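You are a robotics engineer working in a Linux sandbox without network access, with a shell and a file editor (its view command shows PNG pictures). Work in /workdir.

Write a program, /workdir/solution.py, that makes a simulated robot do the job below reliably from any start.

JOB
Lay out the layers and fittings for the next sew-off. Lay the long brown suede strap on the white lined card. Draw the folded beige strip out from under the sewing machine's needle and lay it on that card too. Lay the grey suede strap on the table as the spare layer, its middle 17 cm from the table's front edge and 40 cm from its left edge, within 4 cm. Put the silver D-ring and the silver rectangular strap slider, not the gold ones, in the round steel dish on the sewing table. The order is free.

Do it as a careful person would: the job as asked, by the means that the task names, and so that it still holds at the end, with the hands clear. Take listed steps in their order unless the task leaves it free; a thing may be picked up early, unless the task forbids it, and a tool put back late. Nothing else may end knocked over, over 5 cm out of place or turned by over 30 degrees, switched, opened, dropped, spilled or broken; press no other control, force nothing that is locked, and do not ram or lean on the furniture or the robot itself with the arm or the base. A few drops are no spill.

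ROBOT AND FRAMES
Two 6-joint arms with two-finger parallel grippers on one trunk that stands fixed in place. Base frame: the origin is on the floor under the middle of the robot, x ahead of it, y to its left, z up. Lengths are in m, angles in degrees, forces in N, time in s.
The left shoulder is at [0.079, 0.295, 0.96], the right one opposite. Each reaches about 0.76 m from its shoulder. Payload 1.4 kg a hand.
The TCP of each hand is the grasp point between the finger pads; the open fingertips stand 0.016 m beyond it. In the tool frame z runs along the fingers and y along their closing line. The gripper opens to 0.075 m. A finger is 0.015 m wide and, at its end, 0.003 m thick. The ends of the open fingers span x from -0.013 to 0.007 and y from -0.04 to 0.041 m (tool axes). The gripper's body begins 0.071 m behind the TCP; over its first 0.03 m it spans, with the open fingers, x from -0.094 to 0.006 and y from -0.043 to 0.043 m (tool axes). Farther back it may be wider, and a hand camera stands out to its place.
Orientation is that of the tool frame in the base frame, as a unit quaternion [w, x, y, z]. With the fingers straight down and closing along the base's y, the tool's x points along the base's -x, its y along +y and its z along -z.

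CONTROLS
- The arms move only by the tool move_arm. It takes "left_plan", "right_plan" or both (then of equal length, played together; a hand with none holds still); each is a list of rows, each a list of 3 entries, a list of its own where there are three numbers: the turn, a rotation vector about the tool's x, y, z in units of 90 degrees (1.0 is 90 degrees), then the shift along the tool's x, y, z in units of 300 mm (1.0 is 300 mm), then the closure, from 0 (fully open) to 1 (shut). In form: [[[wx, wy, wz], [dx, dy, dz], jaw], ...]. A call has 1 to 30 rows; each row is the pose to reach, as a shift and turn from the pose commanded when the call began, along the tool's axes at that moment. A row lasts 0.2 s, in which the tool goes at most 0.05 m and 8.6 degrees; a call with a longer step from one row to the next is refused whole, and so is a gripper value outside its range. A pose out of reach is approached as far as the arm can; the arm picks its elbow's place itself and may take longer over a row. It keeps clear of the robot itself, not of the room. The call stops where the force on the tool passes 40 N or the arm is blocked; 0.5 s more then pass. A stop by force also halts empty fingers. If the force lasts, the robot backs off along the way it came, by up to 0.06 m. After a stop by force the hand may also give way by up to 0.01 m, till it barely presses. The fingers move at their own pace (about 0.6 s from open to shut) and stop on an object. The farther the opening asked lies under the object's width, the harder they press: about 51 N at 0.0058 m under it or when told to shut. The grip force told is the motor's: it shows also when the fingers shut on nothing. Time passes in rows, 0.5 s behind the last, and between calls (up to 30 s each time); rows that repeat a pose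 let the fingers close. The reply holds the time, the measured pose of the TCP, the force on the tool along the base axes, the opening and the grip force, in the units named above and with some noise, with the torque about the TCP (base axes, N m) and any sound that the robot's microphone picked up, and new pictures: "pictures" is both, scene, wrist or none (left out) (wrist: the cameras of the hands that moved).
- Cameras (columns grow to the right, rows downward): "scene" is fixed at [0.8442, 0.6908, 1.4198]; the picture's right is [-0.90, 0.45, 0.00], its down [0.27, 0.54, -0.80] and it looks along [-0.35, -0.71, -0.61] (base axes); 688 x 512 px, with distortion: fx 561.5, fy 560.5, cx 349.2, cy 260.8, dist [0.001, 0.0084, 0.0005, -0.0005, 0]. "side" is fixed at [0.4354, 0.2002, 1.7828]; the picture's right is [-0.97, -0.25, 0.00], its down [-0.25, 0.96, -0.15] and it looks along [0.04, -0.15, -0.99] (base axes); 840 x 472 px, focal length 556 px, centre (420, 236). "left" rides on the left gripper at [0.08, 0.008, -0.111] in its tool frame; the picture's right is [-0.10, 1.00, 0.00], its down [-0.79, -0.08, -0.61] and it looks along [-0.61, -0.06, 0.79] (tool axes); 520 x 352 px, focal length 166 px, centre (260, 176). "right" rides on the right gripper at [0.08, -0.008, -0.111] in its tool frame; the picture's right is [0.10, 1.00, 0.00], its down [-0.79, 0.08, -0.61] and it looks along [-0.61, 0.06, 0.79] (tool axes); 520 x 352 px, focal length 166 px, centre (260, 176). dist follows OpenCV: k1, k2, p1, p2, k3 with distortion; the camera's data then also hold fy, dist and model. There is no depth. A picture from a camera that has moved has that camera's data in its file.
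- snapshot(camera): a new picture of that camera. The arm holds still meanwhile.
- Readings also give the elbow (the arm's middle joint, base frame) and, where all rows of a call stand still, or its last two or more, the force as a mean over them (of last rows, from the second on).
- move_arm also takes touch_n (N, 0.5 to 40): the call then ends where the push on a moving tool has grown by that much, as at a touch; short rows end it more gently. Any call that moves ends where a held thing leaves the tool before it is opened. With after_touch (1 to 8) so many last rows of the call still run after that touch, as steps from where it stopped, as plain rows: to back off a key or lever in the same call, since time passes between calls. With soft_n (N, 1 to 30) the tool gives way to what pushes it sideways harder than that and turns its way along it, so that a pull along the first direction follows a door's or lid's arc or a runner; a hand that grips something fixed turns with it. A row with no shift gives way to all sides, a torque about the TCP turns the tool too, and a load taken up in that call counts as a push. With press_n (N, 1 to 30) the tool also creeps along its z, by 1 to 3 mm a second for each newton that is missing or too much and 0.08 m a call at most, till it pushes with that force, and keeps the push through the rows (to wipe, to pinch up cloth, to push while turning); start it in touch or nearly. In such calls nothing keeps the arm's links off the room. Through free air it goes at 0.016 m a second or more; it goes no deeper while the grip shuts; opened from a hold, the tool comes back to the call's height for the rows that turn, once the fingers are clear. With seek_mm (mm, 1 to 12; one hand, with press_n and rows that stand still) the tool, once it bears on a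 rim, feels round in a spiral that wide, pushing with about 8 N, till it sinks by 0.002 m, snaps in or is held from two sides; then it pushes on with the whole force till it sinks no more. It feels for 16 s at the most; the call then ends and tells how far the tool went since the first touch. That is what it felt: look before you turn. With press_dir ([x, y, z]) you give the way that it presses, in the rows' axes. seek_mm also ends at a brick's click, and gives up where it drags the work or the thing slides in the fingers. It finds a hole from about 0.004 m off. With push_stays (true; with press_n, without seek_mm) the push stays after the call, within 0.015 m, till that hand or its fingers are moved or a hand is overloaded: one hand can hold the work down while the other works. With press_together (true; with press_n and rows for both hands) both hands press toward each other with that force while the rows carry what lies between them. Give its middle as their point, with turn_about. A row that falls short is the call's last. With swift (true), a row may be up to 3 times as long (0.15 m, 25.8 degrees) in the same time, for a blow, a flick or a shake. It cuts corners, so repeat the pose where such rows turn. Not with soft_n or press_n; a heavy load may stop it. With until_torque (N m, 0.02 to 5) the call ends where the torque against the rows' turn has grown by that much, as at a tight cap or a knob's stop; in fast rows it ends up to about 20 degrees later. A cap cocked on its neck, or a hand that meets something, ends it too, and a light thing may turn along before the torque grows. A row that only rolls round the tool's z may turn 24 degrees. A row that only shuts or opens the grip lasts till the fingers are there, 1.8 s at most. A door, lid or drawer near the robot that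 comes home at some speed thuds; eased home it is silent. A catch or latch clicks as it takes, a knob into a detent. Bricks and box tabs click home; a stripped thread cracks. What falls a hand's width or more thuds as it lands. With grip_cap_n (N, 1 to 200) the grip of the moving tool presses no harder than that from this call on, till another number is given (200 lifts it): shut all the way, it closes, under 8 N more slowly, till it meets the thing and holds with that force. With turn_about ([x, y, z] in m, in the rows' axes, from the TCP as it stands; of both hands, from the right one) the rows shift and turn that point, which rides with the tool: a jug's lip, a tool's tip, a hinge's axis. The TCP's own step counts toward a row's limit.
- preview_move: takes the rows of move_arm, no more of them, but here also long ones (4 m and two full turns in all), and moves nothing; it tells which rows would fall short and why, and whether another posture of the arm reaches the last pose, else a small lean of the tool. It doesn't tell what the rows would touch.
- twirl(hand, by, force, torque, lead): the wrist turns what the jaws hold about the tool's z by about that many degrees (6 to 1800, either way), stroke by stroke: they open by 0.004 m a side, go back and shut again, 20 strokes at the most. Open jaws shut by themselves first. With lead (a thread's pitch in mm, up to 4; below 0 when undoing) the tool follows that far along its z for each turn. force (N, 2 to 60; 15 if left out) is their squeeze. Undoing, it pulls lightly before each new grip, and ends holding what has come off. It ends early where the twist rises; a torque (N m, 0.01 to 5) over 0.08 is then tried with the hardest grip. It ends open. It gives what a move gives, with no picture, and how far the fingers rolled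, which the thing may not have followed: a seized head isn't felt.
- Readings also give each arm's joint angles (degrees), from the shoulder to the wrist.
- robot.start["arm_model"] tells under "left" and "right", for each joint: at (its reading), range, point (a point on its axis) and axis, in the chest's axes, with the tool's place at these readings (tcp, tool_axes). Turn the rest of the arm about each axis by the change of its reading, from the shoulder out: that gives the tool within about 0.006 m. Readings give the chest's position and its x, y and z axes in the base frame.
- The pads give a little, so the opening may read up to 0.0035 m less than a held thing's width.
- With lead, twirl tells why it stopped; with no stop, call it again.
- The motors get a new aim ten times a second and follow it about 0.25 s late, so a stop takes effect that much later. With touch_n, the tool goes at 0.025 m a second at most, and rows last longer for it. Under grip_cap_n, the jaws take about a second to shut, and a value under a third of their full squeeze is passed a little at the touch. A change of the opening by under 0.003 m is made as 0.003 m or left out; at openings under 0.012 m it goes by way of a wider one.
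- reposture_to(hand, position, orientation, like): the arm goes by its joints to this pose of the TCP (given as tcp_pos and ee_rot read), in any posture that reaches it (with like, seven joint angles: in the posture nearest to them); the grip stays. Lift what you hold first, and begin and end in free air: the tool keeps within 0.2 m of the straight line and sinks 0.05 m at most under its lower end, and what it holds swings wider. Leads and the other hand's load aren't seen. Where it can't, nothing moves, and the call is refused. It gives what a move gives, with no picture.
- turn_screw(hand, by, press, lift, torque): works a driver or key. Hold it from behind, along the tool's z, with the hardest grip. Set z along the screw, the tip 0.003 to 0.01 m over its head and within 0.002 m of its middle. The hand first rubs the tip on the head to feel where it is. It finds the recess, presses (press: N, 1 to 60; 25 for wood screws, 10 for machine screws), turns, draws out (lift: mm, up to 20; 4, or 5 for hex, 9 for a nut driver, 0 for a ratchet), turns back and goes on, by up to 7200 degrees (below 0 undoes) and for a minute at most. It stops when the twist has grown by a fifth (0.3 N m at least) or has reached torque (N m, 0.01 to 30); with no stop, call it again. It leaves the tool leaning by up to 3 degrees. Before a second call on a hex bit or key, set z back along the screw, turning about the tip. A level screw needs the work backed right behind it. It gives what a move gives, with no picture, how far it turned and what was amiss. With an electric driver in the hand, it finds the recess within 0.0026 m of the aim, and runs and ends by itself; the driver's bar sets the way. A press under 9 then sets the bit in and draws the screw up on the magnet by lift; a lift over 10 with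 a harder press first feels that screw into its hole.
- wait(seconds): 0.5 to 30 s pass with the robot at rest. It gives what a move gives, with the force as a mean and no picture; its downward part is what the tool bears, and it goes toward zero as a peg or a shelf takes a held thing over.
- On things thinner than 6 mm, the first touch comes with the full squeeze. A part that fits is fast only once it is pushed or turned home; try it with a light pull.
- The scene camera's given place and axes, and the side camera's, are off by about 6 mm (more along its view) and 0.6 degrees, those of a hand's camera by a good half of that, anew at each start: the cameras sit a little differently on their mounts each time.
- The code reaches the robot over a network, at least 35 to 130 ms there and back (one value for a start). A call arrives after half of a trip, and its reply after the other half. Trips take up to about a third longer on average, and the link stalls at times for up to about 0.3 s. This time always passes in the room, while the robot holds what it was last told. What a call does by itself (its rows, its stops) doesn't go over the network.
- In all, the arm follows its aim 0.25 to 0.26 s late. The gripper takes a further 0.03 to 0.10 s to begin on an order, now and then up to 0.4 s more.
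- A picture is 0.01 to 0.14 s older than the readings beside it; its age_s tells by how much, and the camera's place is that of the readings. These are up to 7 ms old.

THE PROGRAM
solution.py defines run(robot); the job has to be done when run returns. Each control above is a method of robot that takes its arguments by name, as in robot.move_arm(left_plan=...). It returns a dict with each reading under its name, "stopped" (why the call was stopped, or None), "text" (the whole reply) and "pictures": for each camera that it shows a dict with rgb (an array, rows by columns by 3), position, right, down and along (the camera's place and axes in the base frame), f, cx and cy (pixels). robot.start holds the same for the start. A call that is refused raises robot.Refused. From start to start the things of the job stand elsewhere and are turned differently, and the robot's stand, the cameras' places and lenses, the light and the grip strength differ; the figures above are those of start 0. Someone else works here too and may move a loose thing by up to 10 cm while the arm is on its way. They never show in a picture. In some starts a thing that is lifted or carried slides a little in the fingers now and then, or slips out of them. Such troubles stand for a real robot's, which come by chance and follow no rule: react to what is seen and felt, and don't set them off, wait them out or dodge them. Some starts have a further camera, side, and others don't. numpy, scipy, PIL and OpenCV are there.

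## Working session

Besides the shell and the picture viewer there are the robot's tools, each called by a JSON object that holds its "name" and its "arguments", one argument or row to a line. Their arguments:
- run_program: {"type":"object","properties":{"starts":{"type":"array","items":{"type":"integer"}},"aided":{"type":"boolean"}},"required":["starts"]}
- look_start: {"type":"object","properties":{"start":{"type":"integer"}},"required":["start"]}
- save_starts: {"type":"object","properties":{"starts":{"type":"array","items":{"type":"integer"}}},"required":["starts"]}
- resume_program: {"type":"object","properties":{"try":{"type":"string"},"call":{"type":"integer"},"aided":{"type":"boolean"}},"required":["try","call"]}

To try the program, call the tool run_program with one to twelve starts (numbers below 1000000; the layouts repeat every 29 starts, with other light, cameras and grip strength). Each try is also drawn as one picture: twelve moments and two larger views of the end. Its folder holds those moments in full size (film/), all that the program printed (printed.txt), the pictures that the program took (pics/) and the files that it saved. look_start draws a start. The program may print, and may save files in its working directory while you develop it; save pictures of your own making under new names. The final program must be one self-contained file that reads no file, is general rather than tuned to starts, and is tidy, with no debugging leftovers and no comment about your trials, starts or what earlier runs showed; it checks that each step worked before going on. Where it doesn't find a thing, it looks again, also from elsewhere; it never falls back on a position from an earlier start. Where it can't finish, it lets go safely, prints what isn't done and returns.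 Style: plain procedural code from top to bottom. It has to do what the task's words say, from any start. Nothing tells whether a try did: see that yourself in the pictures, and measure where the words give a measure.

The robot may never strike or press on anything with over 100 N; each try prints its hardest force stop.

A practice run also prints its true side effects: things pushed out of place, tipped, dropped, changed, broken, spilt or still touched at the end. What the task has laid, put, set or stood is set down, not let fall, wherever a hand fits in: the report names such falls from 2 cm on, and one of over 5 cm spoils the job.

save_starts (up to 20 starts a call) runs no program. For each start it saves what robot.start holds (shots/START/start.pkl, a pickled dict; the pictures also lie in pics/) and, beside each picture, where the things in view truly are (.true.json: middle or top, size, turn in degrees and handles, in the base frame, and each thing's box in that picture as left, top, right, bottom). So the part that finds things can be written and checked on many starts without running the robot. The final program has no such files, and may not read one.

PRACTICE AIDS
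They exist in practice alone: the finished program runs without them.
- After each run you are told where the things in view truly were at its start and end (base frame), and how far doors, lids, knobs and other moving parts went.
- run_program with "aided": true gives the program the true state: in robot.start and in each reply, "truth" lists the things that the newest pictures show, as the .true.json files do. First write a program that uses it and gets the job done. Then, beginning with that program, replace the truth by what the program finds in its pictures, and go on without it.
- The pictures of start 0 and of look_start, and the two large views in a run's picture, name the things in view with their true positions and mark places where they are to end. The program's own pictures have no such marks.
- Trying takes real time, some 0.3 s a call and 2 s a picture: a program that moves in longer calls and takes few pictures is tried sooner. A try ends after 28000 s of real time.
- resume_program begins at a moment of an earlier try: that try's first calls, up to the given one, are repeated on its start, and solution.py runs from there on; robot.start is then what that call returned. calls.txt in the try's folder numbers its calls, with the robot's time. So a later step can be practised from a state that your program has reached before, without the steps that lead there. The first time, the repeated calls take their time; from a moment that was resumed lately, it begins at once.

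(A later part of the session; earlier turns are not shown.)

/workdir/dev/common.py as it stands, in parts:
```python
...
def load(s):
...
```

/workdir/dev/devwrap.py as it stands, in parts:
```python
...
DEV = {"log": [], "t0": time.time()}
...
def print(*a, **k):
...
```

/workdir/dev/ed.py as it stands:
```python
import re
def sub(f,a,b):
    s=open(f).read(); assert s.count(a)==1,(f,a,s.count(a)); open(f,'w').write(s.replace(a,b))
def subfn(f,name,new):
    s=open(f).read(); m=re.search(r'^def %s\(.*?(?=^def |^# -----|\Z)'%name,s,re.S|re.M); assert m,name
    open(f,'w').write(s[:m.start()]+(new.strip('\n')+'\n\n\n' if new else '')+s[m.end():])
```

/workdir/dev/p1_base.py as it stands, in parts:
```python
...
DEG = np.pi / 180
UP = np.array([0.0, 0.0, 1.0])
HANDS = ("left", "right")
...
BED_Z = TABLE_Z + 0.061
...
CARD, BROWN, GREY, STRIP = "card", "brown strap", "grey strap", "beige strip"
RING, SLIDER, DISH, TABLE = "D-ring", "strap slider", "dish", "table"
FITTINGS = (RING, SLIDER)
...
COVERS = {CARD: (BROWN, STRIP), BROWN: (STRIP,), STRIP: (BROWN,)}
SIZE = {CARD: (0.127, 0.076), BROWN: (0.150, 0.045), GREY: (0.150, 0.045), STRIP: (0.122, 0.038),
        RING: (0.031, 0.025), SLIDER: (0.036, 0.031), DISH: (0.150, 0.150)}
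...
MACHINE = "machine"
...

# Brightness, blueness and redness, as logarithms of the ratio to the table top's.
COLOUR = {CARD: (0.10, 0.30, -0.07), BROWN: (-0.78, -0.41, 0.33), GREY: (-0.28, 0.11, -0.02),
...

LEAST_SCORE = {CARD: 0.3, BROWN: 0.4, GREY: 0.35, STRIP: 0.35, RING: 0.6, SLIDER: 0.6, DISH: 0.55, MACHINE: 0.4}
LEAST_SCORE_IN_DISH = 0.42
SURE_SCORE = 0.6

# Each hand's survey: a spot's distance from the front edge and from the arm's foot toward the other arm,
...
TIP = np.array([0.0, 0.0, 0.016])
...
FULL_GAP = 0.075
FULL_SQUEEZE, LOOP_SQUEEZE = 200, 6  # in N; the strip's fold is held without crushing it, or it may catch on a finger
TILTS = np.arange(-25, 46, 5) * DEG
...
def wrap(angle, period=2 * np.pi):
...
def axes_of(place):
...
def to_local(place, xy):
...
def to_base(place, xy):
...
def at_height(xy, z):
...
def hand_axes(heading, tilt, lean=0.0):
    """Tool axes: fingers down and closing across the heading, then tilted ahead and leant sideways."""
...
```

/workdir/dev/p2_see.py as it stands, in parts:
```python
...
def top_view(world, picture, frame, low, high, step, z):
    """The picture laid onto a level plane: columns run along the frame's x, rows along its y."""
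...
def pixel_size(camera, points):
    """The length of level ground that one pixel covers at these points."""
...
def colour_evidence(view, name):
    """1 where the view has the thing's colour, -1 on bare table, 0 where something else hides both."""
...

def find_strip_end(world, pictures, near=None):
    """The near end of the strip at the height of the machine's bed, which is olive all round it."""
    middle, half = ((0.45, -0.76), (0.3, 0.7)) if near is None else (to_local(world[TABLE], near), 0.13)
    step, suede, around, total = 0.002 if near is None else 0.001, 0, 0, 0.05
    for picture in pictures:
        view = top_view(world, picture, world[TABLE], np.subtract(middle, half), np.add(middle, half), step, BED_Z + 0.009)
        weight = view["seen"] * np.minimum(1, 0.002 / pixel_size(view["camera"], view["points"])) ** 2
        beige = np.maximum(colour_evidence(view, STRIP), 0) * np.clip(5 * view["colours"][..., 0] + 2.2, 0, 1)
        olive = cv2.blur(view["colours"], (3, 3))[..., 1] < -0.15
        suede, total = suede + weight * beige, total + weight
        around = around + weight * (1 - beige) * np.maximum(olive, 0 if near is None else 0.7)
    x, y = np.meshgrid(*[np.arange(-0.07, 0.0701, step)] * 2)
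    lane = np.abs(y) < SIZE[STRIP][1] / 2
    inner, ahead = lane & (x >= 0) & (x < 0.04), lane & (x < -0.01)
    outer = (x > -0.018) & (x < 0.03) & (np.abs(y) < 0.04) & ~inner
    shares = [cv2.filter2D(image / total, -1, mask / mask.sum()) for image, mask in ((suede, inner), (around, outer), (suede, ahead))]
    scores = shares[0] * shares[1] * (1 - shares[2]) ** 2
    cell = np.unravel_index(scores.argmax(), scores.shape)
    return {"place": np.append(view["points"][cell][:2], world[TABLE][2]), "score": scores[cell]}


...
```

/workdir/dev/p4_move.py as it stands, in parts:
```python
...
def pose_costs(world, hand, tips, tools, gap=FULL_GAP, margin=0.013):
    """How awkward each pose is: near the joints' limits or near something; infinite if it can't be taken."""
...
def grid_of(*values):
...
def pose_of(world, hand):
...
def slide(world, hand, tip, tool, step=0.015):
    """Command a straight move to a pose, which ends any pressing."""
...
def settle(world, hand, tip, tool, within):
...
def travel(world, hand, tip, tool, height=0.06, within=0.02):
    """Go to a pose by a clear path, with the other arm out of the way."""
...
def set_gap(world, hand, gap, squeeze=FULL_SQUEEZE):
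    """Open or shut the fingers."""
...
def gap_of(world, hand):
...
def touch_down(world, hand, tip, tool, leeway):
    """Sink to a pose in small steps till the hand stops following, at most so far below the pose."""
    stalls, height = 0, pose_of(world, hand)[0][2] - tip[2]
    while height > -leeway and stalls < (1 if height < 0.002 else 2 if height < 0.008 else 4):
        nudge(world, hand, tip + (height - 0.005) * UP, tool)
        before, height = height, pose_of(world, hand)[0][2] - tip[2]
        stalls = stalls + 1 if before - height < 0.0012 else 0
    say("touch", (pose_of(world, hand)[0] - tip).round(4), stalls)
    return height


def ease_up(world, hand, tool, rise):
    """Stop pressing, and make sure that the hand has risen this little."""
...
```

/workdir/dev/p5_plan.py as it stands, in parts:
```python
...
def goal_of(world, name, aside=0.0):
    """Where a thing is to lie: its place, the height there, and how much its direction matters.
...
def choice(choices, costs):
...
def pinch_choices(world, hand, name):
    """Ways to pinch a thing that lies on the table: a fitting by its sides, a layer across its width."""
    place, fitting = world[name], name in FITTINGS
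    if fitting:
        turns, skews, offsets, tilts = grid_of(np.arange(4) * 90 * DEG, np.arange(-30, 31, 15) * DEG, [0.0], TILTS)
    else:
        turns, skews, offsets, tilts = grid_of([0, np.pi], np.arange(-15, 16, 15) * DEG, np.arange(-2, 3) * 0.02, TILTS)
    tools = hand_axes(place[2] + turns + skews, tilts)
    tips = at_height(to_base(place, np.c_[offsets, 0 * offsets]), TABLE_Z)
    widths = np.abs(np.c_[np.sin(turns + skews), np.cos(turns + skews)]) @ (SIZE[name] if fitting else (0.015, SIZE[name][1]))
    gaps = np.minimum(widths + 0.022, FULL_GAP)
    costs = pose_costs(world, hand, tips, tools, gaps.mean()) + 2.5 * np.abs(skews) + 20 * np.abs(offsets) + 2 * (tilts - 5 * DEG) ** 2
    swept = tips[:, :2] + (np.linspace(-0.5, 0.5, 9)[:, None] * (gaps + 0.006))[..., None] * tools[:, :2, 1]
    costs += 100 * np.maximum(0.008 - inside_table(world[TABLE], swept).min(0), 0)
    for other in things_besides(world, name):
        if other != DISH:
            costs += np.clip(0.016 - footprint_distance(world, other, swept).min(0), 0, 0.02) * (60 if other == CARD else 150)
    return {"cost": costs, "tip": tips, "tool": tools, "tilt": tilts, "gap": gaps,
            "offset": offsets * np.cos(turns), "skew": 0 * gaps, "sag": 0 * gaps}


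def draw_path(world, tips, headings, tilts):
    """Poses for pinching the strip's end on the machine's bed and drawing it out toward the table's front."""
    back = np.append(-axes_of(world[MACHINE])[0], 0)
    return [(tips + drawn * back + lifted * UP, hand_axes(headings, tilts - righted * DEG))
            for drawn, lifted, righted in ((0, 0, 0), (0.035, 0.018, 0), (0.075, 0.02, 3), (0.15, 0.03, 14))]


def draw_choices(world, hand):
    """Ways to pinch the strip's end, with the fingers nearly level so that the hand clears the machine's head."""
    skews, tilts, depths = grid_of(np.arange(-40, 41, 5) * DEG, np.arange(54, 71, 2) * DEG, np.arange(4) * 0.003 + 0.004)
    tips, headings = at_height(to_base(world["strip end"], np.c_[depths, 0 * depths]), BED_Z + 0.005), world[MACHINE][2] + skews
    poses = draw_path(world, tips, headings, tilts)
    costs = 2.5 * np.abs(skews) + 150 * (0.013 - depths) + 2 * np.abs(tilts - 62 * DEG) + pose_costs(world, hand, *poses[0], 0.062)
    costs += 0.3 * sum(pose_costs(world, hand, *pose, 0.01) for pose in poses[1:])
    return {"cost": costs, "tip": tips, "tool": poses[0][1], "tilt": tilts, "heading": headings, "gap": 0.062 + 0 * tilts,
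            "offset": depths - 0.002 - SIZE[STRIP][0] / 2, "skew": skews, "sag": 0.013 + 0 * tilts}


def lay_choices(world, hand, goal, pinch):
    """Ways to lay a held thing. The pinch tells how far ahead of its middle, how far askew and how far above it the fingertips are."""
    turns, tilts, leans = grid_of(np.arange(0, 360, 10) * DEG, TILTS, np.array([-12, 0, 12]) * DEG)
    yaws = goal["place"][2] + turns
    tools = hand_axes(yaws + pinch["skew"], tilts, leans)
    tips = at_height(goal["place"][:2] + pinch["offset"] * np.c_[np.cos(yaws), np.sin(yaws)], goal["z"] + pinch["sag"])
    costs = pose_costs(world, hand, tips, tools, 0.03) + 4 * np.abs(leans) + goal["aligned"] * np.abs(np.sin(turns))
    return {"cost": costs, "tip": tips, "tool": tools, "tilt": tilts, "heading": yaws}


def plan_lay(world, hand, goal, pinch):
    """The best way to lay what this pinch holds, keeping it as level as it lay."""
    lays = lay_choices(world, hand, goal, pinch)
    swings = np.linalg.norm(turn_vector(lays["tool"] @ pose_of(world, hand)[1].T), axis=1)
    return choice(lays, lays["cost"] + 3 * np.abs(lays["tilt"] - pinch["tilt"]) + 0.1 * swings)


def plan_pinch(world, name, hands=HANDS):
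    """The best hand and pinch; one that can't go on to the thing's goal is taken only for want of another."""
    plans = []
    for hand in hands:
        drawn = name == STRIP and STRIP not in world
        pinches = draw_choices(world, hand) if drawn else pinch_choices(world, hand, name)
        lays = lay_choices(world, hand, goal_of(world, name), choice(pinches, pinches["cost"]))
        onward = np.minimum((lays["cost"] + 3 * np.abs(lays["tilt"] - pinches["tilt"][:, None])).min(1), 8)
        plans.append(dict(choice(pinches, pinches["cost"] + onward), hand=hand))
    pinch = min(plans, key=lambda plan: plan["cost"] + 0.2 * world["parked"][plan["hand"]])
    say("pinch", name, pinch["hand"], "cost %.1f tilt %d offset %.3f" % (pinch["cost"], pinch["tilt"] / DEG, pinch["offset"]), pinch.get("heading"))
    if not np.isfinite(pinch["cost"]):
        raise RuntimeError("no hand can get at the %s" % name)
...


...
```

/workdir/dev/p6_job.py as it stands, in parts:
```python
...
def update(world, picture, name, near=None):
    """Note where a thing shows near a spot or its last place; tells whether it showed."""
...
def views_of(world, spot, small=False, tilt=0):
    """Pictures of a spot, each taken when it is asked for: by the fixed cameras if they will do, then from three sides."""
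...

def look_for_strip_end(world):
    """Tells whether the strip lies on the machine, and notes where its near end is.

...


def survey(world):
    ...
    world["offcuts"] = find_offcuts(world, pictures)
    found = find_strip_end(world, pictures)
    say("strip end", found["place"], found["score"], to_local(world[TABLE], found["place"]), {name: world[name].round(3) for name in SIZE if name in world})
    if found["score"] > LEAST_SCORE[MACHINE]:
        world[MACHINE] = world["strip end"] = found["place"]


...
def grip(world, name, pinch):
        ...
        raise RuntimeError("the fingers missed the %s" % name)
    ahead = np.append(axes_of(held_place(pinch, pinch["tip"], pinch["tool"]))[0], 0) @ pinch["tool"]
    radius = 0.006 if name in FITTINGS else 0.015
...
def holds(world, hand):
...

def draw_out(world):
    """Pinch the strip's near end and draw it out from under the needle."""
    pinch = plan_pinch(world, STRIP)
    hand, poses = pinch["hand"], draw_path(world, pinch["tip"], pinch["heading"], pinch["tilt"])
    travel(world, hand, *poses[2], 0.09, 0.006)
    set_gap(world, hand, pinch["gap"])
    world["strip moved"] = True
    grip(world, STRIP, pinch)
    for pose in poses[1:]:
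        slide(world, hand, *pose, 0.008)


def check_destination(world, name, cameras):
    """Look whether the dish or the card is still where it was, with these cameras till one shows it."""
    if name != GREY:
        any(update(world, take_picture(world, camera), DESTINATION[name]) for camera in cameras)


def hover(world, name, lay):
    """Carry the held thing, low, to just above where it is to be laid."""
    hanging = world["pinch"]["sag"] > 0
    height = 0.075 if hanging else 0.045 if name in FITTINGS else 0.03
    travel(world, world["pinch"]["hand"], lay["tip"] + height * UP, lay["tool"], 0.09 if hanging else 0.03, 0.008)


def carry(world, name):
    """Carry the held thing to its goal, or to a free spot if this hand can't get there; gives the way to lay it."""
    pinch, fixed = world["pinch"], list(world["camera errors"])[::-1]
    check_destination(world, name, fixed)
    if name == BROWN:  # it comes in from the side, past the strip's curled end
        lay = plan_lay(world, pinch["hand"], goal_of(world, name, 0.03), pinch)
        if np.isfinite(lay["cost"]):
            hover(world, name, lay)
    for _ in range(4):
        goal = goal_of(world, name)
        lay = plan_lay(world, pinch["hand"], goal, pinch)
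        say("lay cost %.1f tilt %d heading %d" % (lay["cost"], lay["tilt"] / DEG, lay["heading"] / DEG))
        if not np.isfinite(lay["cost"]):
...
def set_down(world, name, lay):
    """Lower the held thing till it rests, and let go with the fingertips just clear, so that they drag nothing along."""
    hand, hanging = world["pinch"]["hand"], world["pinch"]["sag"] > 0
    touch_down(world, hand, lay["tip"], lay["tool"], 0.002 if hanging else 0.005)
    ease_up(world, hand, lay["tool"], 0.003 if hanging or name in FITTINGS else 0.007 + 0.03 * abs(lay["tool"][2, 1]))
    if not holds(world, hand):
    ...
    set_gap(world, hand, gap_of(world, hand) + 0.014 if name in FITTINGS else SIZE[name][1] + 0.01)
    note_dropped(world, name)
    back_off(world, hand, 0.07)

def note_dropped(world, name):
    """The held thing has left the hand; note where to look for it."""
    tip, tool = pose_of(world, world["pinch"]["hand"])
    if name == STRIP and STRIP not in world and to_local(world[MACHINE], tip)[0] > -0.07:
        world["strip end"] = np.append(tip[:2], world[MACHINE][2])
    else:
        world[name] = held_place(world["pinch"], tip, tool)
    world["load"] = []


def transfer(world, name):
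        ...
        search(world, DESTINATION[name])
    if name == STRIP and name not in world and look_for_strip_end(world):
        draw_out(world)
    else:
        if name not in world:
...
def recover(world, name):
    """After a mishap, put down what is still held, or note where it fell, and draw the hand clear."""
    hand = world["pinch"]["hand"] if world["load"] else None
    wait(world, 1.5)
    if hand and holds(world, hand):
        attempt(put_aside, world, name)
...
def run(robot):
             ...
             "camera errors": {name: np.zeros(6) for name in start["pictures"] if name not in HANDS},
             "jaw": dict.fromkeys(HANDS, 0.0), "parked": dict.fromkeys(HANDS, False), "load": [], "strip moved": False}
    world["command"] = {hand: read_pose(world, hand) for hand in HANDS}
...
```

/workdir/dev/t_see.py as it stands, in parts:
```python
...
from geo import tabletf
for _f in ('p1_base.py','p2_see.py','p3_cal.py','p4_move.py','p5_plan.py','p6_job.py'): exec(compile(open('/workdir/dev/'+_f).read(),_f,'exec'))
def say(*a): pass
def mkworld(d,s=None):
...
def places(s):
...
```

```bash
cd /workdir/dev; cp -r /workdir/dev /tmp/dev_backup_016 2>/dev/null
python3 - <<'EOF'
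from ed import *
sub('p1_base.py','STRIP: (0.122, 0.038)','STRIP: (0.116, 0.038)')
sub('p1_base.py',"FULL_SQUEEZE, LOOP_SQUEEZE = 200, 6  # in N; the strip's fold is held without crushing it, or it may catch on a finger",
 "FULL_SQUEEZE, FOLD_SQUEEZE = 200, 6  # in N; the strip's fold is held without crushing it, or it may catch on a finger")
sub('p1_base.py','''# Brightness, blueness''','''# The strip is taken in two steps. Held by its fold, it is slid along the bed till it is clear of the needle;
# then it is pinched on its flat part and lifted off. Each step has the distances from the strip's end that
# will do, the best tilt of the hand, and the hand's path (how far toward the table's front, how far up).
DRAW = {"depths": (0.004, 0.007, 0.010, 0.013), "tilt": 62 * DEG, "path": ((0.035, 0.016), (0.076, 0.016), (0.062, 0.006))}
LIFT = {"depths": (0.030, 0.034, 0.038, 0.042), "tilt": 44 * DEG, "path": ((0.02, 0.016), (0.085, 0.022))}

# Brightness, blueness''')
sub('p1_base.py','MACHINE: 0.4}','MACHINE: 0.35}')
sub('p1_base.py','SURE_SCORE = 0.6\n','')
subfn('p2_see.py','find_strip_end','''
def find_strip_end(world, pictures):
    """The strip's near end: beige at the height of the machine's bed in all the pictures, with the olive bed round it."""
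    table, step, suede, around, total = world[TABLE], 0.002, 0, 0, 0.05
    for picture in pictures:
        view = top_view(world, picture, table, (0.2, -1.3), (0.6, -0.2), step, BED_Z + 0.009)
        rays = view["camera"]["position"] - view["points"]
        back, left = np.moveaxis(rays[..., :2] @ axes_of(table).T, -1, 0)
        past_head = back < np.maximum(0.15 * rays[..., 2], 0.9 * left)
        weight = view["seen"] * past_head * np.minimum(1, 0.002 / pixel_size(view["camera"], view["points"])) ** 2
        beige = np.maximum(colour_evidence(view, STRIP), 0) * np.clip(5 * view["colours"][..., 0] + 2.2, 0, 1)
        olive = np.clip(-10 * cv2.blur(view["colours"], (3, 3))[..., 1] - 0.5, 0.3, 1)
        suede, around, total = suede + weight * beige, around + weight * (1 - beige) * olive, total + weight
    x, y = np.meshgrid(*[np.arange(-0.07, 0.0701, step)] * 2)
    lane = np.abs(y) < SIZE[STRIP][1] / 2
    inner, ahead = lane & (x >= 0) & (x < 0.04), lane & (x < -0.01)
    outer = (x > -0.018) & (x < 0.03) & (np.abs(y) < 0.04) & ~inner
    shares = [cv2.filter2D(image / total, -1, mask / mask.sum()) for image, mask in ((suede, inner), (around, outer), (suede, ahead))]
    scores = shares[0] * shares[1] * (1 - shares[2]) ** 2
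    cell = np.unravel_index(scores.argmax(), scores.shape)
    end = view["points"][cell][:2] - 0.003 * axes_of(table)[0]  # the fold's round end lies in its own shade
    return {"place": np.append(end, table[2]), "score": scores[cell]}
''')
sub('p4_move.py','2 if height < 0.008 else 4)','2 if height < 0.008 else 6)')
sub('p5_plan.py','''    return {"cost": costs, "tip": tips, "tool": tools, "tilt": tilts, "gap": gaps,
            "offset": offsets * np.cos(turns), "skew": 0 * gaps, "sag": 0 * gaps}''','''    return {"cost": costs, "tip": tips, "tool": tools, "tilt": tilts, "gap": gaps, "offset": offsets * np.cos(turns)}''')
subfn('p5_plan.py','draw_path','''
def path_of(world, step):
    """The hand's shifts from where it pinches the strip in this step."""
    return [np.append(-drawn * axes_of(world[MACHINE])[0], lifted) for drawn, lifted in step["path"]]
''')
subfn('p5_plan.py','draw_choices','''
def bed_choices(world, hand, step):
    """Ways to pinch the strip on the machine's bed, with the hand tilted so far that it clears the machine's head."""
    skews, tilts, depths = grid_of(np.arange(-40, 41, 5) * DEG, step["tilt"] + np.arange(-10, 17, 2) * DEG, step["depths"])
    tips = at_height(to_base(world["strip end"], np.c_[depths, 0 * depths]), BED_Z + 0.005)
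    tools = hand_axes(world[MACHINE][2] + skews, tilts)
    costs = 2.5 * np.abs(skews) + 100 * (depths.max() - depths) + 2 * np.abs(tilts - step["tilt"])
    costs += pose_costs(world, hand, tips, tools, 0.062)
    costs += 0.3 * sum(pose_costs(world, hand, tips + shift, tools, 0.04) for shift in path_of(world, step))
    return {"cost": costs, "tip": tips, "tool": tools, "tilt": tilts, "gap": 0.062 + 0 * tilts, "offset": depths - SIZE[STRIP][0] / 2}
''')
subfn('p5_plan.py','lay_choices','''
def lay_choices(world, hand, goal, offset):
    """Ways to lay a thing that is held so far ahead of its middle."""
    turns, tilts, leans = grid_of(np.arange(0, 360, 10) * DEG, TILTS, np.array([-12, 0, 12]) * DEG)
    headings = goal["place"][2] + turns
    tools = hand_axes(headings, tilts, leans)
    tips = at_height(goal["place"][:2] + offset * np.c_[np.cos(headings), np.sin(headings)], goal["z"])
    costs = pose_costs(world, hand, tips, tools, 0.03) + 4 * np.abs(leans) + goal["aligned"] * np.abs(np.sin(turns))
    return {"cost": costs, "tip": tips, "tool": tools, "tilt": tilts, "heading": headings}
''')
sub('p5_plan.py','lays = lay_choices(world, hand, goal, pinch)','lays = lay_choices(world, hand, goal, pinch["offset"])')
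subfn('p5_plan.py','plan_pinch','''
def plan_pinch(world, name, hands=HANDS, step=None):
    """The best hand and pinch, on the table or for a step on the machine's bed.

    One that can't go on to the thing's goal is taken only for want of another.
    """
    plans = []
    for hand in hands:
        pinches = bed_choices(world, hand, step) if step else pinch_choices(world, hand, name)
        lays = lay_choices(world, hand, goal_of(world, name), -0.02 if step else 0.0)
        tipped = (step is not DRAW) * np.abs(lays["tilt"] - pinches["tilt"][:, None])
        plans.append(dict(choice(pinches, pinches["cost"] + np.minimum((lays["cost"] + 3 * tipped).min(1), 8)), hand=hand))
    pinch = min(plans, key=lambda plan: plan["cost"] + 0.2 * world["parked"][plan["hand"]])
    say("pinch", name, pinch["hand"], "cost %.1f tilt %d offset %.3f" % (pinch["cost"], pinch["tilt"] / DEG, pinch["offset"]))
    if not np.isfinite(pinch["cost"]):
        raise RuntimeError("no hand can get at the %s" % name)
    return pinch
''')
subfn('p6_job.py','look_for_strip_end','''
def note_strip_end(world, pictures):
    """Note where these pictures show the strip's end on the machine; its first place also tells where the machine stands."""
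    found = find_strip_end(world, pictures)
    say("strip end", found["place"], found["score"], to_local(world[TABLE], found["place"]))
    if found["score"] > LEAST_SCORE[MACHINE]:
        world["strip end"] = found["place"]
        world.setdefault(MACHINE, found["place"])


def look_for_strip_end(world):
    """Look at the machine from several sides, or for it along the table, till the strip's end shows."""
    spots = [world[MACHINE][:2]] if MACHINE in world else to_base(world[TABLE], [(0.35, -0.75), (0.35, -0.5), (0.35, -1.0)])
    for spot in spots:
        if "strip end" not in world:
            note_strip_end(world, list(views_of(world, at_height(spot, BED_Z), tilt=20)))
''')
sub('p6_job.py','''    found = find_strip_end(world, pictures)
    say("strip end", found["place"], found["score"], to_local(world[TABLE], found["place"]), {name: world[name].round(3) for name in SIZE if name in world})
    if found["score"] > LEAST_SCORE[MACHINE]:
        world[MACHINE] = world["strip end"] = found["place"]
''','''    note_strip_end(world, pictures)
    say({name: world[name].round(3) for name in SIZE if name in world})
''')
subfn('p6_job.py','grip','''
def grip(world, name, pinch, squeeze=FULL_SQUEEZE):
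    """Come down round the thing, shut the fingers and check that they hold it."""
    hand = pinch["hand"]
    slide(world, hand, pinch["tip"] + 0.014 * UP, pinch["tool"], 0.012)
    height = np.clip(pose_of(world, hand)[0][2] - pinch["tip"][2], 0.007, 0.014)
    settle(world, hand, pinch["tip"] + height * UP, pinch["tool"], 0.004)
    if touch_down(world, hand, pinch["tip"], pinch["tool"], 0.009) > 0.01:
        raise RuntimeError("the fingers met something beside the %s" % name)
    set_gap(world, hand, 0, squeeze)
    say("gap", gap_of(world, hand), world["reading"][hand + "_finger_force"], (pose_of(world, hand)[0] - pinch["tip"]).round(4))
    if not holds(world, hand):
        raise RuntimeError("the fingers missed the %s" % name)
    ahead = np.append(pinch["tool"][[1, 0], 1] * [1, -1], 0) @ pinch["tool"]
    radius = 0.006 if name in FITTINGS else 0.015
    spread = np.linspace(-1, 1, 7) * (SIZE[name][0] / 2 - radius) - pinch["offset"]
    world["load"] = [np.append(TIP + along * ahead + radius * UP @ pinch["tool"], radius) for along in spread]
    world["pinch"] = pinch
''')
subfn('p6_job.py','held_place','')
subfn('p6_job.py','draw_out','''
def draw_out(world):
    """Slide the strip by its fold out from under the needle, and let go of it there, on the machine's bed."""
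    pinch, end = plan_pinch(world, STRIP, step=DRAW), world["strip end"]
    hand, tip, tool = pinch["hand"], pinch["tip"], pinch["tool"]
    travel(world, hand, tip + path_of(world, DRAW)[1], tool, 0.08, 0.006)
    set_gap(world, hand, pinch["gap"])
    del world["strip end"]
    grip(world, STRIP, pinch, FOLD_SQUEEZE)
    tip = pose_of(world, hand)[0]
    drawn = to_local(world[MACHINE], end)[0] * np.append(axes_of(world[MACHINE])[0], 0)
    for shift in path_of(world, DRAW):
        slide(world, hand, tip - drawn + shift, tool, 0.008)
        DEV.get("tell", lambda w: 0)(world)
    settle(world, hand, tip - drawn + shift, tool, 0.003)
    if not holds(world, hand):
        raise RuntimeError("the %s slipped out of the fingers" % STRIP)
    say("drawn", gap_of(world, hand), (pose_of(world, hand)[0] - tip).round(4))
    world["strip end"], world["load"] = end + np.append((pose_of(world, hand)[0] - tip)[:2], 0), []
    set_gap(world, hand, pinch["gap"])
    DEV.get("tell", lambda w: 0)(world)
    ease_up(world, hand, tool, 0.01)


def lift_off(world):
    """Pinch the drawn strip on its flat part and lift it off the machine's bed."""
    pinch = plan_pinch(world, STRIP, [hand for hand in HANDS if not world["parked"][hand]] or HANDS, LIFT)
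    hand, tip, tool = pinch["hand"], pinch["tip"], pinch["tool"]
    travel(world, hand, tip + path_of(world, LIFT)[0], tool, 0.08)
    set_gap(world, hand, pinch["gap"])
    del world["strip end"]
    DEV.get("tell", lambda w: 0)(world)
    grip(world, STRIP, pinch)
    for shift in path_of(world, LIFT):
        DEV.get("tell", lambda w: 0)(world)
        slide(world, hand, tip + shift, tool, 0.01)
''')
subfn('p6_job.py','hover','''
def hover(world, name, lay):
    """Carry the held thing, low, to just above where it is to be laid."""
    travel(world, world["pinch"]["hand"], lay["tip"] + (0.045 if name in FITTINGS else 0.03) * UP, lay["tool"], 0.03, 0.008)
''')
sub('p6_job.py','''    hand, hanging = world["pinch"]["hand"], world["pinch"]["sag"] > 0
    touch_down(world, hand, lay["tip"], lay["tool"], 0.002 if hanging else 0.005)
    ease_up(world, hand, lay["tool"], 0.003 if hanging or name in FITTINGS''','''    hand = world["pinch"]["hand"]
    touch_down(world, hand, lay["tip"], lay["tool"], 0.005)
    ease_up(world, hand, lay["tool"], 0.003 if name in FITTINGS''')
subfn('p6_job.py','note_dropped','''
def note_dropped(world, name):
    """The held thing has left the hand; note where to look for it, unless that is on the machine."""
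    tip, tool = pose_of(world, world["pinch"]["hand"])
    heading = np.arctan2(-tool[0, 1], tool[1, 1])
    middle = to_base(np.append(tip[:2], heading), (-world["pinch"]["offset"], 0))
    if name != STRIP or name in world or to_local(world[MACHINE], middle)[0] < -0.04:
        world[name] = np.append(middle, heading)
    world["load"] = []
''')
sub('p6_job.py','''    if name == STRIP and name not in world and look_for_strip_end(world):
        draw_out(world)
    else:''','''    if name == STRIP and name not in world:
        look_for_strip_end(world)
    if name == STRIP and "strip end" in world:
        if to_local(world[MACHINE], world["strip end"])[0] > -0.05:
            draw_out(world)
        lift_off(world)
    else:''')
sub('p6_job.py',''', "load": [], "strip moved": False}''',''', "load": []}''')
EOF
cat > t_plan.py <<'EOF'
from t_see import *
def full(s):
    d=load(s); w=mkworld(d,s); w.update(places(s)); w['load']=[]; w['parked']={'left':True,'right':True}
    w['strip end']=w[MACHINE]=np.r_[to_base(w[TABLE],[0.358+float(sys.argv[1]),-0.663]),w[TABLE][2]]
    return w
def desc(w,p): return '%s %.1f d%d t%d s%d'%(p['hand'][0],p['cost'],round(1000*to_local(w['strip end'],p['tip'])[0]),round(p['tilt']/DEG),round((np.arctan2(-p['tool'][0,1],p['tool'][1,1])-w[TABLE][2])/DEG))
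if __name__=='__main__':
  for s in (map(int,sys.argv[2:]) if sys.argv[2:] else range(29)):
    w=full(s); t0=time.time(); p=plan_pinch(w,STRIP,step=DRAW); o=desc(w,p)
    w['strip end']=w['strip end']+np.append(path_of(w,DRAW)[-1][:2],0)
    p=plan_pinch(w,STRIP,[p['hand']],LIFT); l=plan_lay(w,p['hand'],goal_of(w,STRIP),p)
    print('%2d'%s,o,'|',desc(w,p),'| lay %.1f t%d turn %d'%(l['cost'],round(l['tilt']/DEG),round(wrap(l['heading']-w[CARD][2],np.pi)/DEG)),'%.0fs'%(time.time()-t0))
EOF
python3 t_plan.py 0
```

```text
 0 r 0.4 d13 t62 s-10 | r 0.5 d42 t46 s0 | lay 0.4 t40 turn 0 3s
 1 r 0.2 d13 t64 s0 | r 1.2 d42 t46 s0 | lay 1.2 t40 turn -10 4s
 2 r 0.2 d13 t66 s0 | r 1.3 d42 t56 s0 | lay 0.9 t40 turn 0 4s
 3 l 0.1 d13 t64 s0 | l 0.6 d42 t48 s0 | lay 0.5 t40 turn 0 4s
 4 l 2.1 d4 t66 s-20 | l 2.3 d42 t60 s-15 | lay 1.2 t40 turn 0 3s
 5 r 0.1 d13 t64 s0 | r 0.3 d42 t46 s0 | lay 0.1 t45 turn 0 3s
 6 l 0.7 d13 t66 s-10 | l 1.6 d42 t58 s-5 | lay 1.0 t40 turn 0 3s
 7 l 0.1 d13 t64 s0 | l 0.8 d42 t44 s-5 | lay 0.6 t40 turn 0 4s
 8 r 0.1 d13 t64 s0 | r 0.6 d42 t44 s-5 | lay 0.5 t40 turn 0 3s
 9 l 0.1 d13 t64 s0 | l 0.5 d42 t44 s-5 | lay 0.3 t40 turn 0 3s
10 r 0.1 d13 t64 s0 | r 0.3 d42 t46 s0 | lay 0.1 t45 turn 0 3s
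11 r 0.1 d13 t64 s0 | r 0.3 d42 t46 s0 | lay 0.1 t45 turn 0 4s
12 l 0.1 d13 t64 s0 | l 0.9 d42 t52 s0 | lay 0.8 t40 turn 0 3s
13 r 2.0 d4 t66 s10 | r 2.0 d42 t60 s10 | lay 1.1 t40 turn 0 3s
14 r 0.2 d13 t66 s0 | r 1.3 d42 t56 s0 | lay 0.9 t40 turn 0 2s
15 r 0.1 d13 t64 s0 | r 0.5 d42 t44 s-5 | lay 0.3 t40 turn 0 3s
16 r 0.1 d13 t64 s0 | r 0.5 d42 t50 s0 | lay 0.3 t45 turn 0 3s
17 r 1.9 d13 t66 s0 | r 2.9 d42 t56 s0 | lay 2.6 t45 turn 20 3s
18 l 0.1 d13 t64 s0 | l 0.6 d42 t52 s0 | lay 0.5 t45 turn 0 3s
19 l 0.1 d13 t64 s0 | l 0.6 d42 t52 s0 | lay 0.4 t45 turn 0 4s
20 l 0.1 d13 t64 s0 | l 0.6 d42 t48 s0 | lay 0.5 t40 turn 0 4s
21 r 0.2 d13 t66 s0 | r 1.0 d42 t56 s0 | lay 0.7 t45 turn 0 4s
22 r 0.1 d13 t64 s0 | r 0.5 d42 t46 s0 | lay 0.5 t40 turn 0 4s
23 l 0.2 d13 t62 s-5 | l 0.6 d42 t52 s0 | lay 0.5 t45 turn 0 5s
24 r 0.2 d13 t66 s0 | r 1.0 d42 t56 s0 | lay 0.7 t45 turn 0 4s
25 l 0.3 d13 t62 s-5 | l 0.9 d42 t52 s0 | lay 0.7 t40 turn 0 4s
26 l 0.7 d13 t66 s-10 | l 1.6 d42 t58 s-5 | lay 1.1 t40 turn 0 5s
27 r 0.1 d13 t64 s0 | r 0.5 d42 t46 s0 | lay 0.4 t40 turn 0 5s
28 r 0.1 d13 t64 s0 | r 0.5 d42 t46 s0 | lay 0.5 t40 turn 0 5s
```

```bash
cd /workdir/dev && wc -l p*.py && cat p1_base.py
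```

```text
  190 p1_base.py
  324 p2_see.py
  140 p3_cal.py
  226 p4_move.py
  120 p5_plan.py
  373 p6_job.py
   18 perr.py
   11 pics.py
 1402 total
"""Lay out the suede layers and the silver fittings on the sewing table.

The hand cameras first survey the table, which also shows how far each hand truly is from its
readings. Each thing is then looked at from close by, pinched, carried low, set down and checked.
Lengths are in m and angles in radians; a "place" is (x, y, yaw) in the base frame.
"""
import cv2
import numpy as np
from scipy.spatial import KDTree
from scipy.spatial.transform import Rotation, Slerp

DEG = np.pi / 180
UP = np.array([0.0, 0.0, 1.0])
HANDS = ("left", "right")

# The table and the things on it. Table axes start at its front left corner, x going back, y left.
TABLE_Z = 0.76
TABLE_SIZE = (0.85, 1.52)
SPARE_SPOT = (0.17, -0.40)
BED_Z = TABLE_Z + 0.061
DISH_RADIUS, DISH_HEIGHT, DISH_FLOOR = 0.075, 0.042, 0.014
CARD, BROWN, GREY, STRIP = "card", "brown strap", "grey strap", "beige strip"
RING, SLIDER, DISH, TABLE = "D-ring", "strap slider", "dish", "table"
FITTINGS = (RING, SLIDER)
DESTINATION = {RING: DISH, SLIDER: DISH, STRIP: CARD, BROWN: CARD, GREY: TABLE}
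COVERS = {CARD: (BROWN, STRIP), BROWN: (STRIP,), STRIP: (BROWN,)}
SIZE = {CARD: (0.127, 0.076), BROWN: (0.150, 0.045), GREY: (0.150, 0.045), STRIP: (0.116, 0.038),
        RING: (0.031, 0.025), SLIDER: (0.036, 0.031), DISH: (0.150, 0.150)}
TOP = {CARD: 0.001, BROWN: 0.002, GREY: 0.002, STRIP: 0.014, RING: 0.002, SLIDER: 0.002, DISH: DISH_HEIGHT, TABLE: 0}

# The sewing machine's bed, head, tension dial and pillar, as boxes (low and high corner) in the axes of
# the strip's near end: x runs along the strip to the needle, z is the height above the floor.
MACHINE = "machine"
MACHINE_BOXES = np.array([[[-0.027, -0.295, 0.76], [0.17, 0.085, BED_Z]], [[0.036, -0.295, 0.875], [0.13, 0.04, 1.15]],
                          [[0.012, -0.055, 0.908], [0.05, -0.021, 0.944]], [[0.002, -0.36, 0.76], [0.13, -0.075, 1.1]]])

# The strip is taken in two steps. Held by its fold, it is slid along the bed till it is clear of the needle;
# then it is pinched on its flat part and lifted off. Each step has the distances from the strip's end that
# will do, the best tilt of the hand, and the hand's path (how far toward the table's front, how far up).
DRAW = {"depths": (0.004, 0.007, 0.010, 0.013), "tilt": 62 * DEG, "path": ((0.035, 0.016), (0.076, 0.016), (0.062, 0.006))}
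LIFT = {"depths": (0.030, 0.034, 0.038, 0.042), "tilt": 44 * DEG, "path": ((0.02, 0.016), (0.085, 0.022))}

# Brightness, blueness and redness, as logarithms of the ratio to the table top's.
COLOUR = {CARD: (0.10, 0.30, -0.07), BROWN: (-0.78, -0.41, 0.33), GREY: (-0.28, 0.11, -0.02),
          TABLE: (0.7, -0.15, 0.02)}
COLOUR_WEIGHT = np.array([0.6, 2.5, 4.0], np.float32)
SHADOW_PROOF = np.array([[0.35, -0.37, 0], [0, 2.5, 0], [0, 0, 4.0]], np.float32)

LEAST_SCORE = {CARD: 0.3, BROWN: 0.4, GREY: 0.35, STRIP: 0.35, RING: 0.6, SLIDER: 0.6, DISH: 0.55, MACHINE: 0.35}
LEAST_SCORE_IN_DISH = 0.42

# Each hand's survey: a spot's distance from the front edge and from the arm's foot toward the other arm,
# the camera's distance from it, and the hand's heading toward the other arm and its tilt, in degrees.
SURVEY = [(0.10, -0.15, 0.34, -20, 0), (0.12, 0.0, 0.23, 50, 0), (0.10, 0.14, 0.22, -45, 0), (0.12, 0.30, 0.32, 20, 0),
          (0.30, 0.22, 0.36, 10, 20)]

# The shelf that carries the arms (middle, half size), and the hand in tool axes.
SHELF = np.array([[0.028, 0.0, 0.83], [0.128, 0.43, 0.032]])
CAMERA = np.array([0.08, 0.0, -0.111])
TIP_CORNERS = np.array([[0.0055, -0.0395, 0.016], [0.0055, 0.0395, 0.016]])
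TIP = np.array([0.0, 0.0, 0.016])
WRIST = np.array([-0.044, 0.0, -0.183])
FULL_GAP = 0.075
FULL_SQUEEZE, FOLD_SQUEEZE = 200, 6  # in N; the strip's fold is held without crushing it, or it may catch on a finger
TILTS = np.arange(-25, 46, 5) * DEG
PARKED = np.radians([-35, 8, 88, 78, 90, 0])
JOINTS = [0, 1, 3, 4, 5, 6]
FINGER_BALLS = np.array([[-0.003, 0.003, 0.008, 0.009], [-0.007, 0.008, -0.012, 0.015], [-0.015, 0.012, -0.035, 0.021],
                         [-0.005, 0.02, -0.057, 0.018], [-0.042, 0.02, -0.058, 0.02], [-0.08, 0.02, -0.058, 0.018]])
HAND_BALLS = np.array([[-0.015, 0.022, -0.083, 0.026], [-0.073, 0.022, -0.083, 0.026], [-0.044, 0.005, -0.125, 0.034],
                       [0.03, 0.005, -0.125, 0.022], [0.092, 0.008, -0.122, 0.026]])


# ---------------------------------------------------------------- geometry

def turn(vector):
    return Rotation.from_rotvec(vector).as_matrix()


def turn_vector(matrix):
    return Rotation.from_matrix(matrix).as_rotvec()


def wrap(angle, period=2 * np.pi):
    return (angle + period / 2) % period - period / 2


def axes_of(place):
    return np.array([[np.cos(place[2]), np.sin(place[2])], [-np.sin(place[2]), np.cos(place[2])]])


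def to_local(place, xy):
    return (np.asarray(xy)[..., :2] - place[:2]) @ axes_of(place).T


def to_base(place, xy):
    return np.asarray(xy) @ axes_of(place) + place[:2]


def at_height(xy, z):
    xy = np.asarray(xy)[..., :2]
    return np.concatenate([xy, np.broadcast_to(z, xy.shape[:-1])[..., None]], -1)


def box_distance(local, half):
    """Signed distance of points from a box that is centred on the origin."""
    over = np.abs(local) - half
    return np.linalg.norm(np.maximum(over, 0), axis=-1) + np.minimum(over.max(-1), 0)


def inside_table(table, xy):
    """How far points lie inside the table's outline."""
    half = np.array(TABLE_SIZE) / 2
    return -box_distance(to_local(table, xy) - half * [1, -1], half)


def footprint_distance(world, name, xy):
    """Signed distance of points from a thing's outline."""
    local = to_local(world[name], xy)
    return np.linalg.norm(local, axis=-1) - DISH_RADIUS if name == DISH else box_distance(local, np.array(SIZE[name]) / 2)


# ---------------------------------------------------------------- the arms' kinematics

def read_arm(start, hand):
    """The arm's model in the base frame, with its errors still unknown."""
    model, chest = start["arm_model"][hand], np.array(start["chest position"])
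    axes = np.array(model["axis"])[JOINTS]
    return {"at": np.radians(model["at"])[JOINTS], "range": np.radians(model["range"])[JOINTS],
            "point": np.array(model["point"])[JOINTS] + chest,
            "axis": axes / np.linalg.norm(axes, axis=1, keepdims=True),
            "tcp": model["tcp"] + chest, "tool": turn(turn_vector(np.transpose(model["tool_axes"]))),
            "joint error": np.zeros(6), "shift": np.zeros(3), "mount error": np.zeros(3)}


def forward(arm, joints, true=True):
    """TCP, tool axes, joint places and joint axes at rows of joint readings: truly, or as read."""
    change = np.atleast_2d(joints) - arm["at"] + true * arm["joint error"]
    rotation = np.tile(np.eye(3), (len(change), 1, 1))
    shift = np.tile(true * arm["shift"], (len(change), 1))
    points, axes = [], []
    for j in range(6):
        points.append(rotation @ arm["point"][j] + shift)
        axes.append(rotation @ arm["axis"][j])
        rotation = rotation @ turn(change[:, j, None] * arm["axis"][j])
        shift = points[-1] - rotation @ arm["point"][j]
    return rotation @ arm["tcp"] + shift, rotation @ arm["tool"], np.stack(points, 1), np.stack(axes, 1)


def inverse(arm, tips, tools, joints=None):
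    """Joint readings that truly bring the fingertips to these poses, and whether each is reached.

    Where a joint comes to its end, the hand's direction gives way before its place does.
    """
    tools = np.reshape(tools, (-1, 3, 3))
    if joints is None:
        wrists = tips + tools @ WRIST - arm["point"][0]
        joints = np.tile(np.radians([0, 40, 75, 45, 90, 0]), (len(tools), 1))
        joints[:, 0] = np.arctan2(wrists[:, 1], wrists[:, 0]) * arm["axis"][0, 2]
    low, high = arm["range"].T + np.radians([[3, 3, 18, 4, 8, 4], [-3, -3, -12, -4, -8, -4]])
    for _ in range(25):
        tcp, tool, points, axes = forward(arm, joints)
        reached = tcp + tool @ TIP
        miss = np.c_[tips - reached, 0.05 * turn_vector(tools @ tool.transpose(0, 2, 1))]
        jacobian = np.concatenate([np.cross(axes, reached[:, None] - points), 0.05 * axes], 2)
        for _ in range(2):
            step = np.linalg.solve(jacobian @ jacobian.transpose(0, 2, 1) + 1e-4 * np.eye(6), jacobian @ miss[..., None])[..., 0]
            jacobian[(joints <= low) & (step < 0) | (joints >= high) & (step > 0)] = 0
        joints = np.clip(joints + step / np.maximum(1, 2 * np.abs(step).max(1, keepdims=True)), low, high)
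    return joints, np.linalg.norm(miss, axis=1) < 0.0004


def hand_axes(heading, tilt, lean=0.0):
    """Tool axes: fingers down and closing across the heading, then tilted ahead and leant sideways."""
    angles = np.stack(np.broadcast_arrays(heading, lean, -np.asarray(tilt)), -1)
    return Rotation.from_euler("ZXY", angles).as_matrix() @ np.diag([-1.0, 1.0, -1.0])


def body_spheres(arm, joints, gap=FULL_GAP, load=()):
    """Centres and radii of balls that cover the load, hand, forearm and upper arm at rows of joint readings."""
    tcp, tool, points, axes = forward(arm, joints)
    half = np.vstack([FINGER_BALLS + [0, gap / 2, 0, 0], HAND_BALLS])
    balls = np.vstack([*load, half, half * [1, -1, 1, 1]])
    hand = tcp[:, None] + balls[:, :3] @ tool.transpose(0, 2, 1)
    wrist = points[:, 4, None] + axes[:, 4, None] * arm["axis"][0, 2] * np.array([[0.03], [-0.02]])
    share = np.linspace(0, 1, 6)[:, None]
    links = [points[:, j, None] * share + points[:, j + 1, None] * (1 - share) for j in (2, 1)]
    return np.concatenate([hand, wrist, *links], 1), np.concatenate([balls[:, 3], [0.04] * 2, [0.045] * 12])
```

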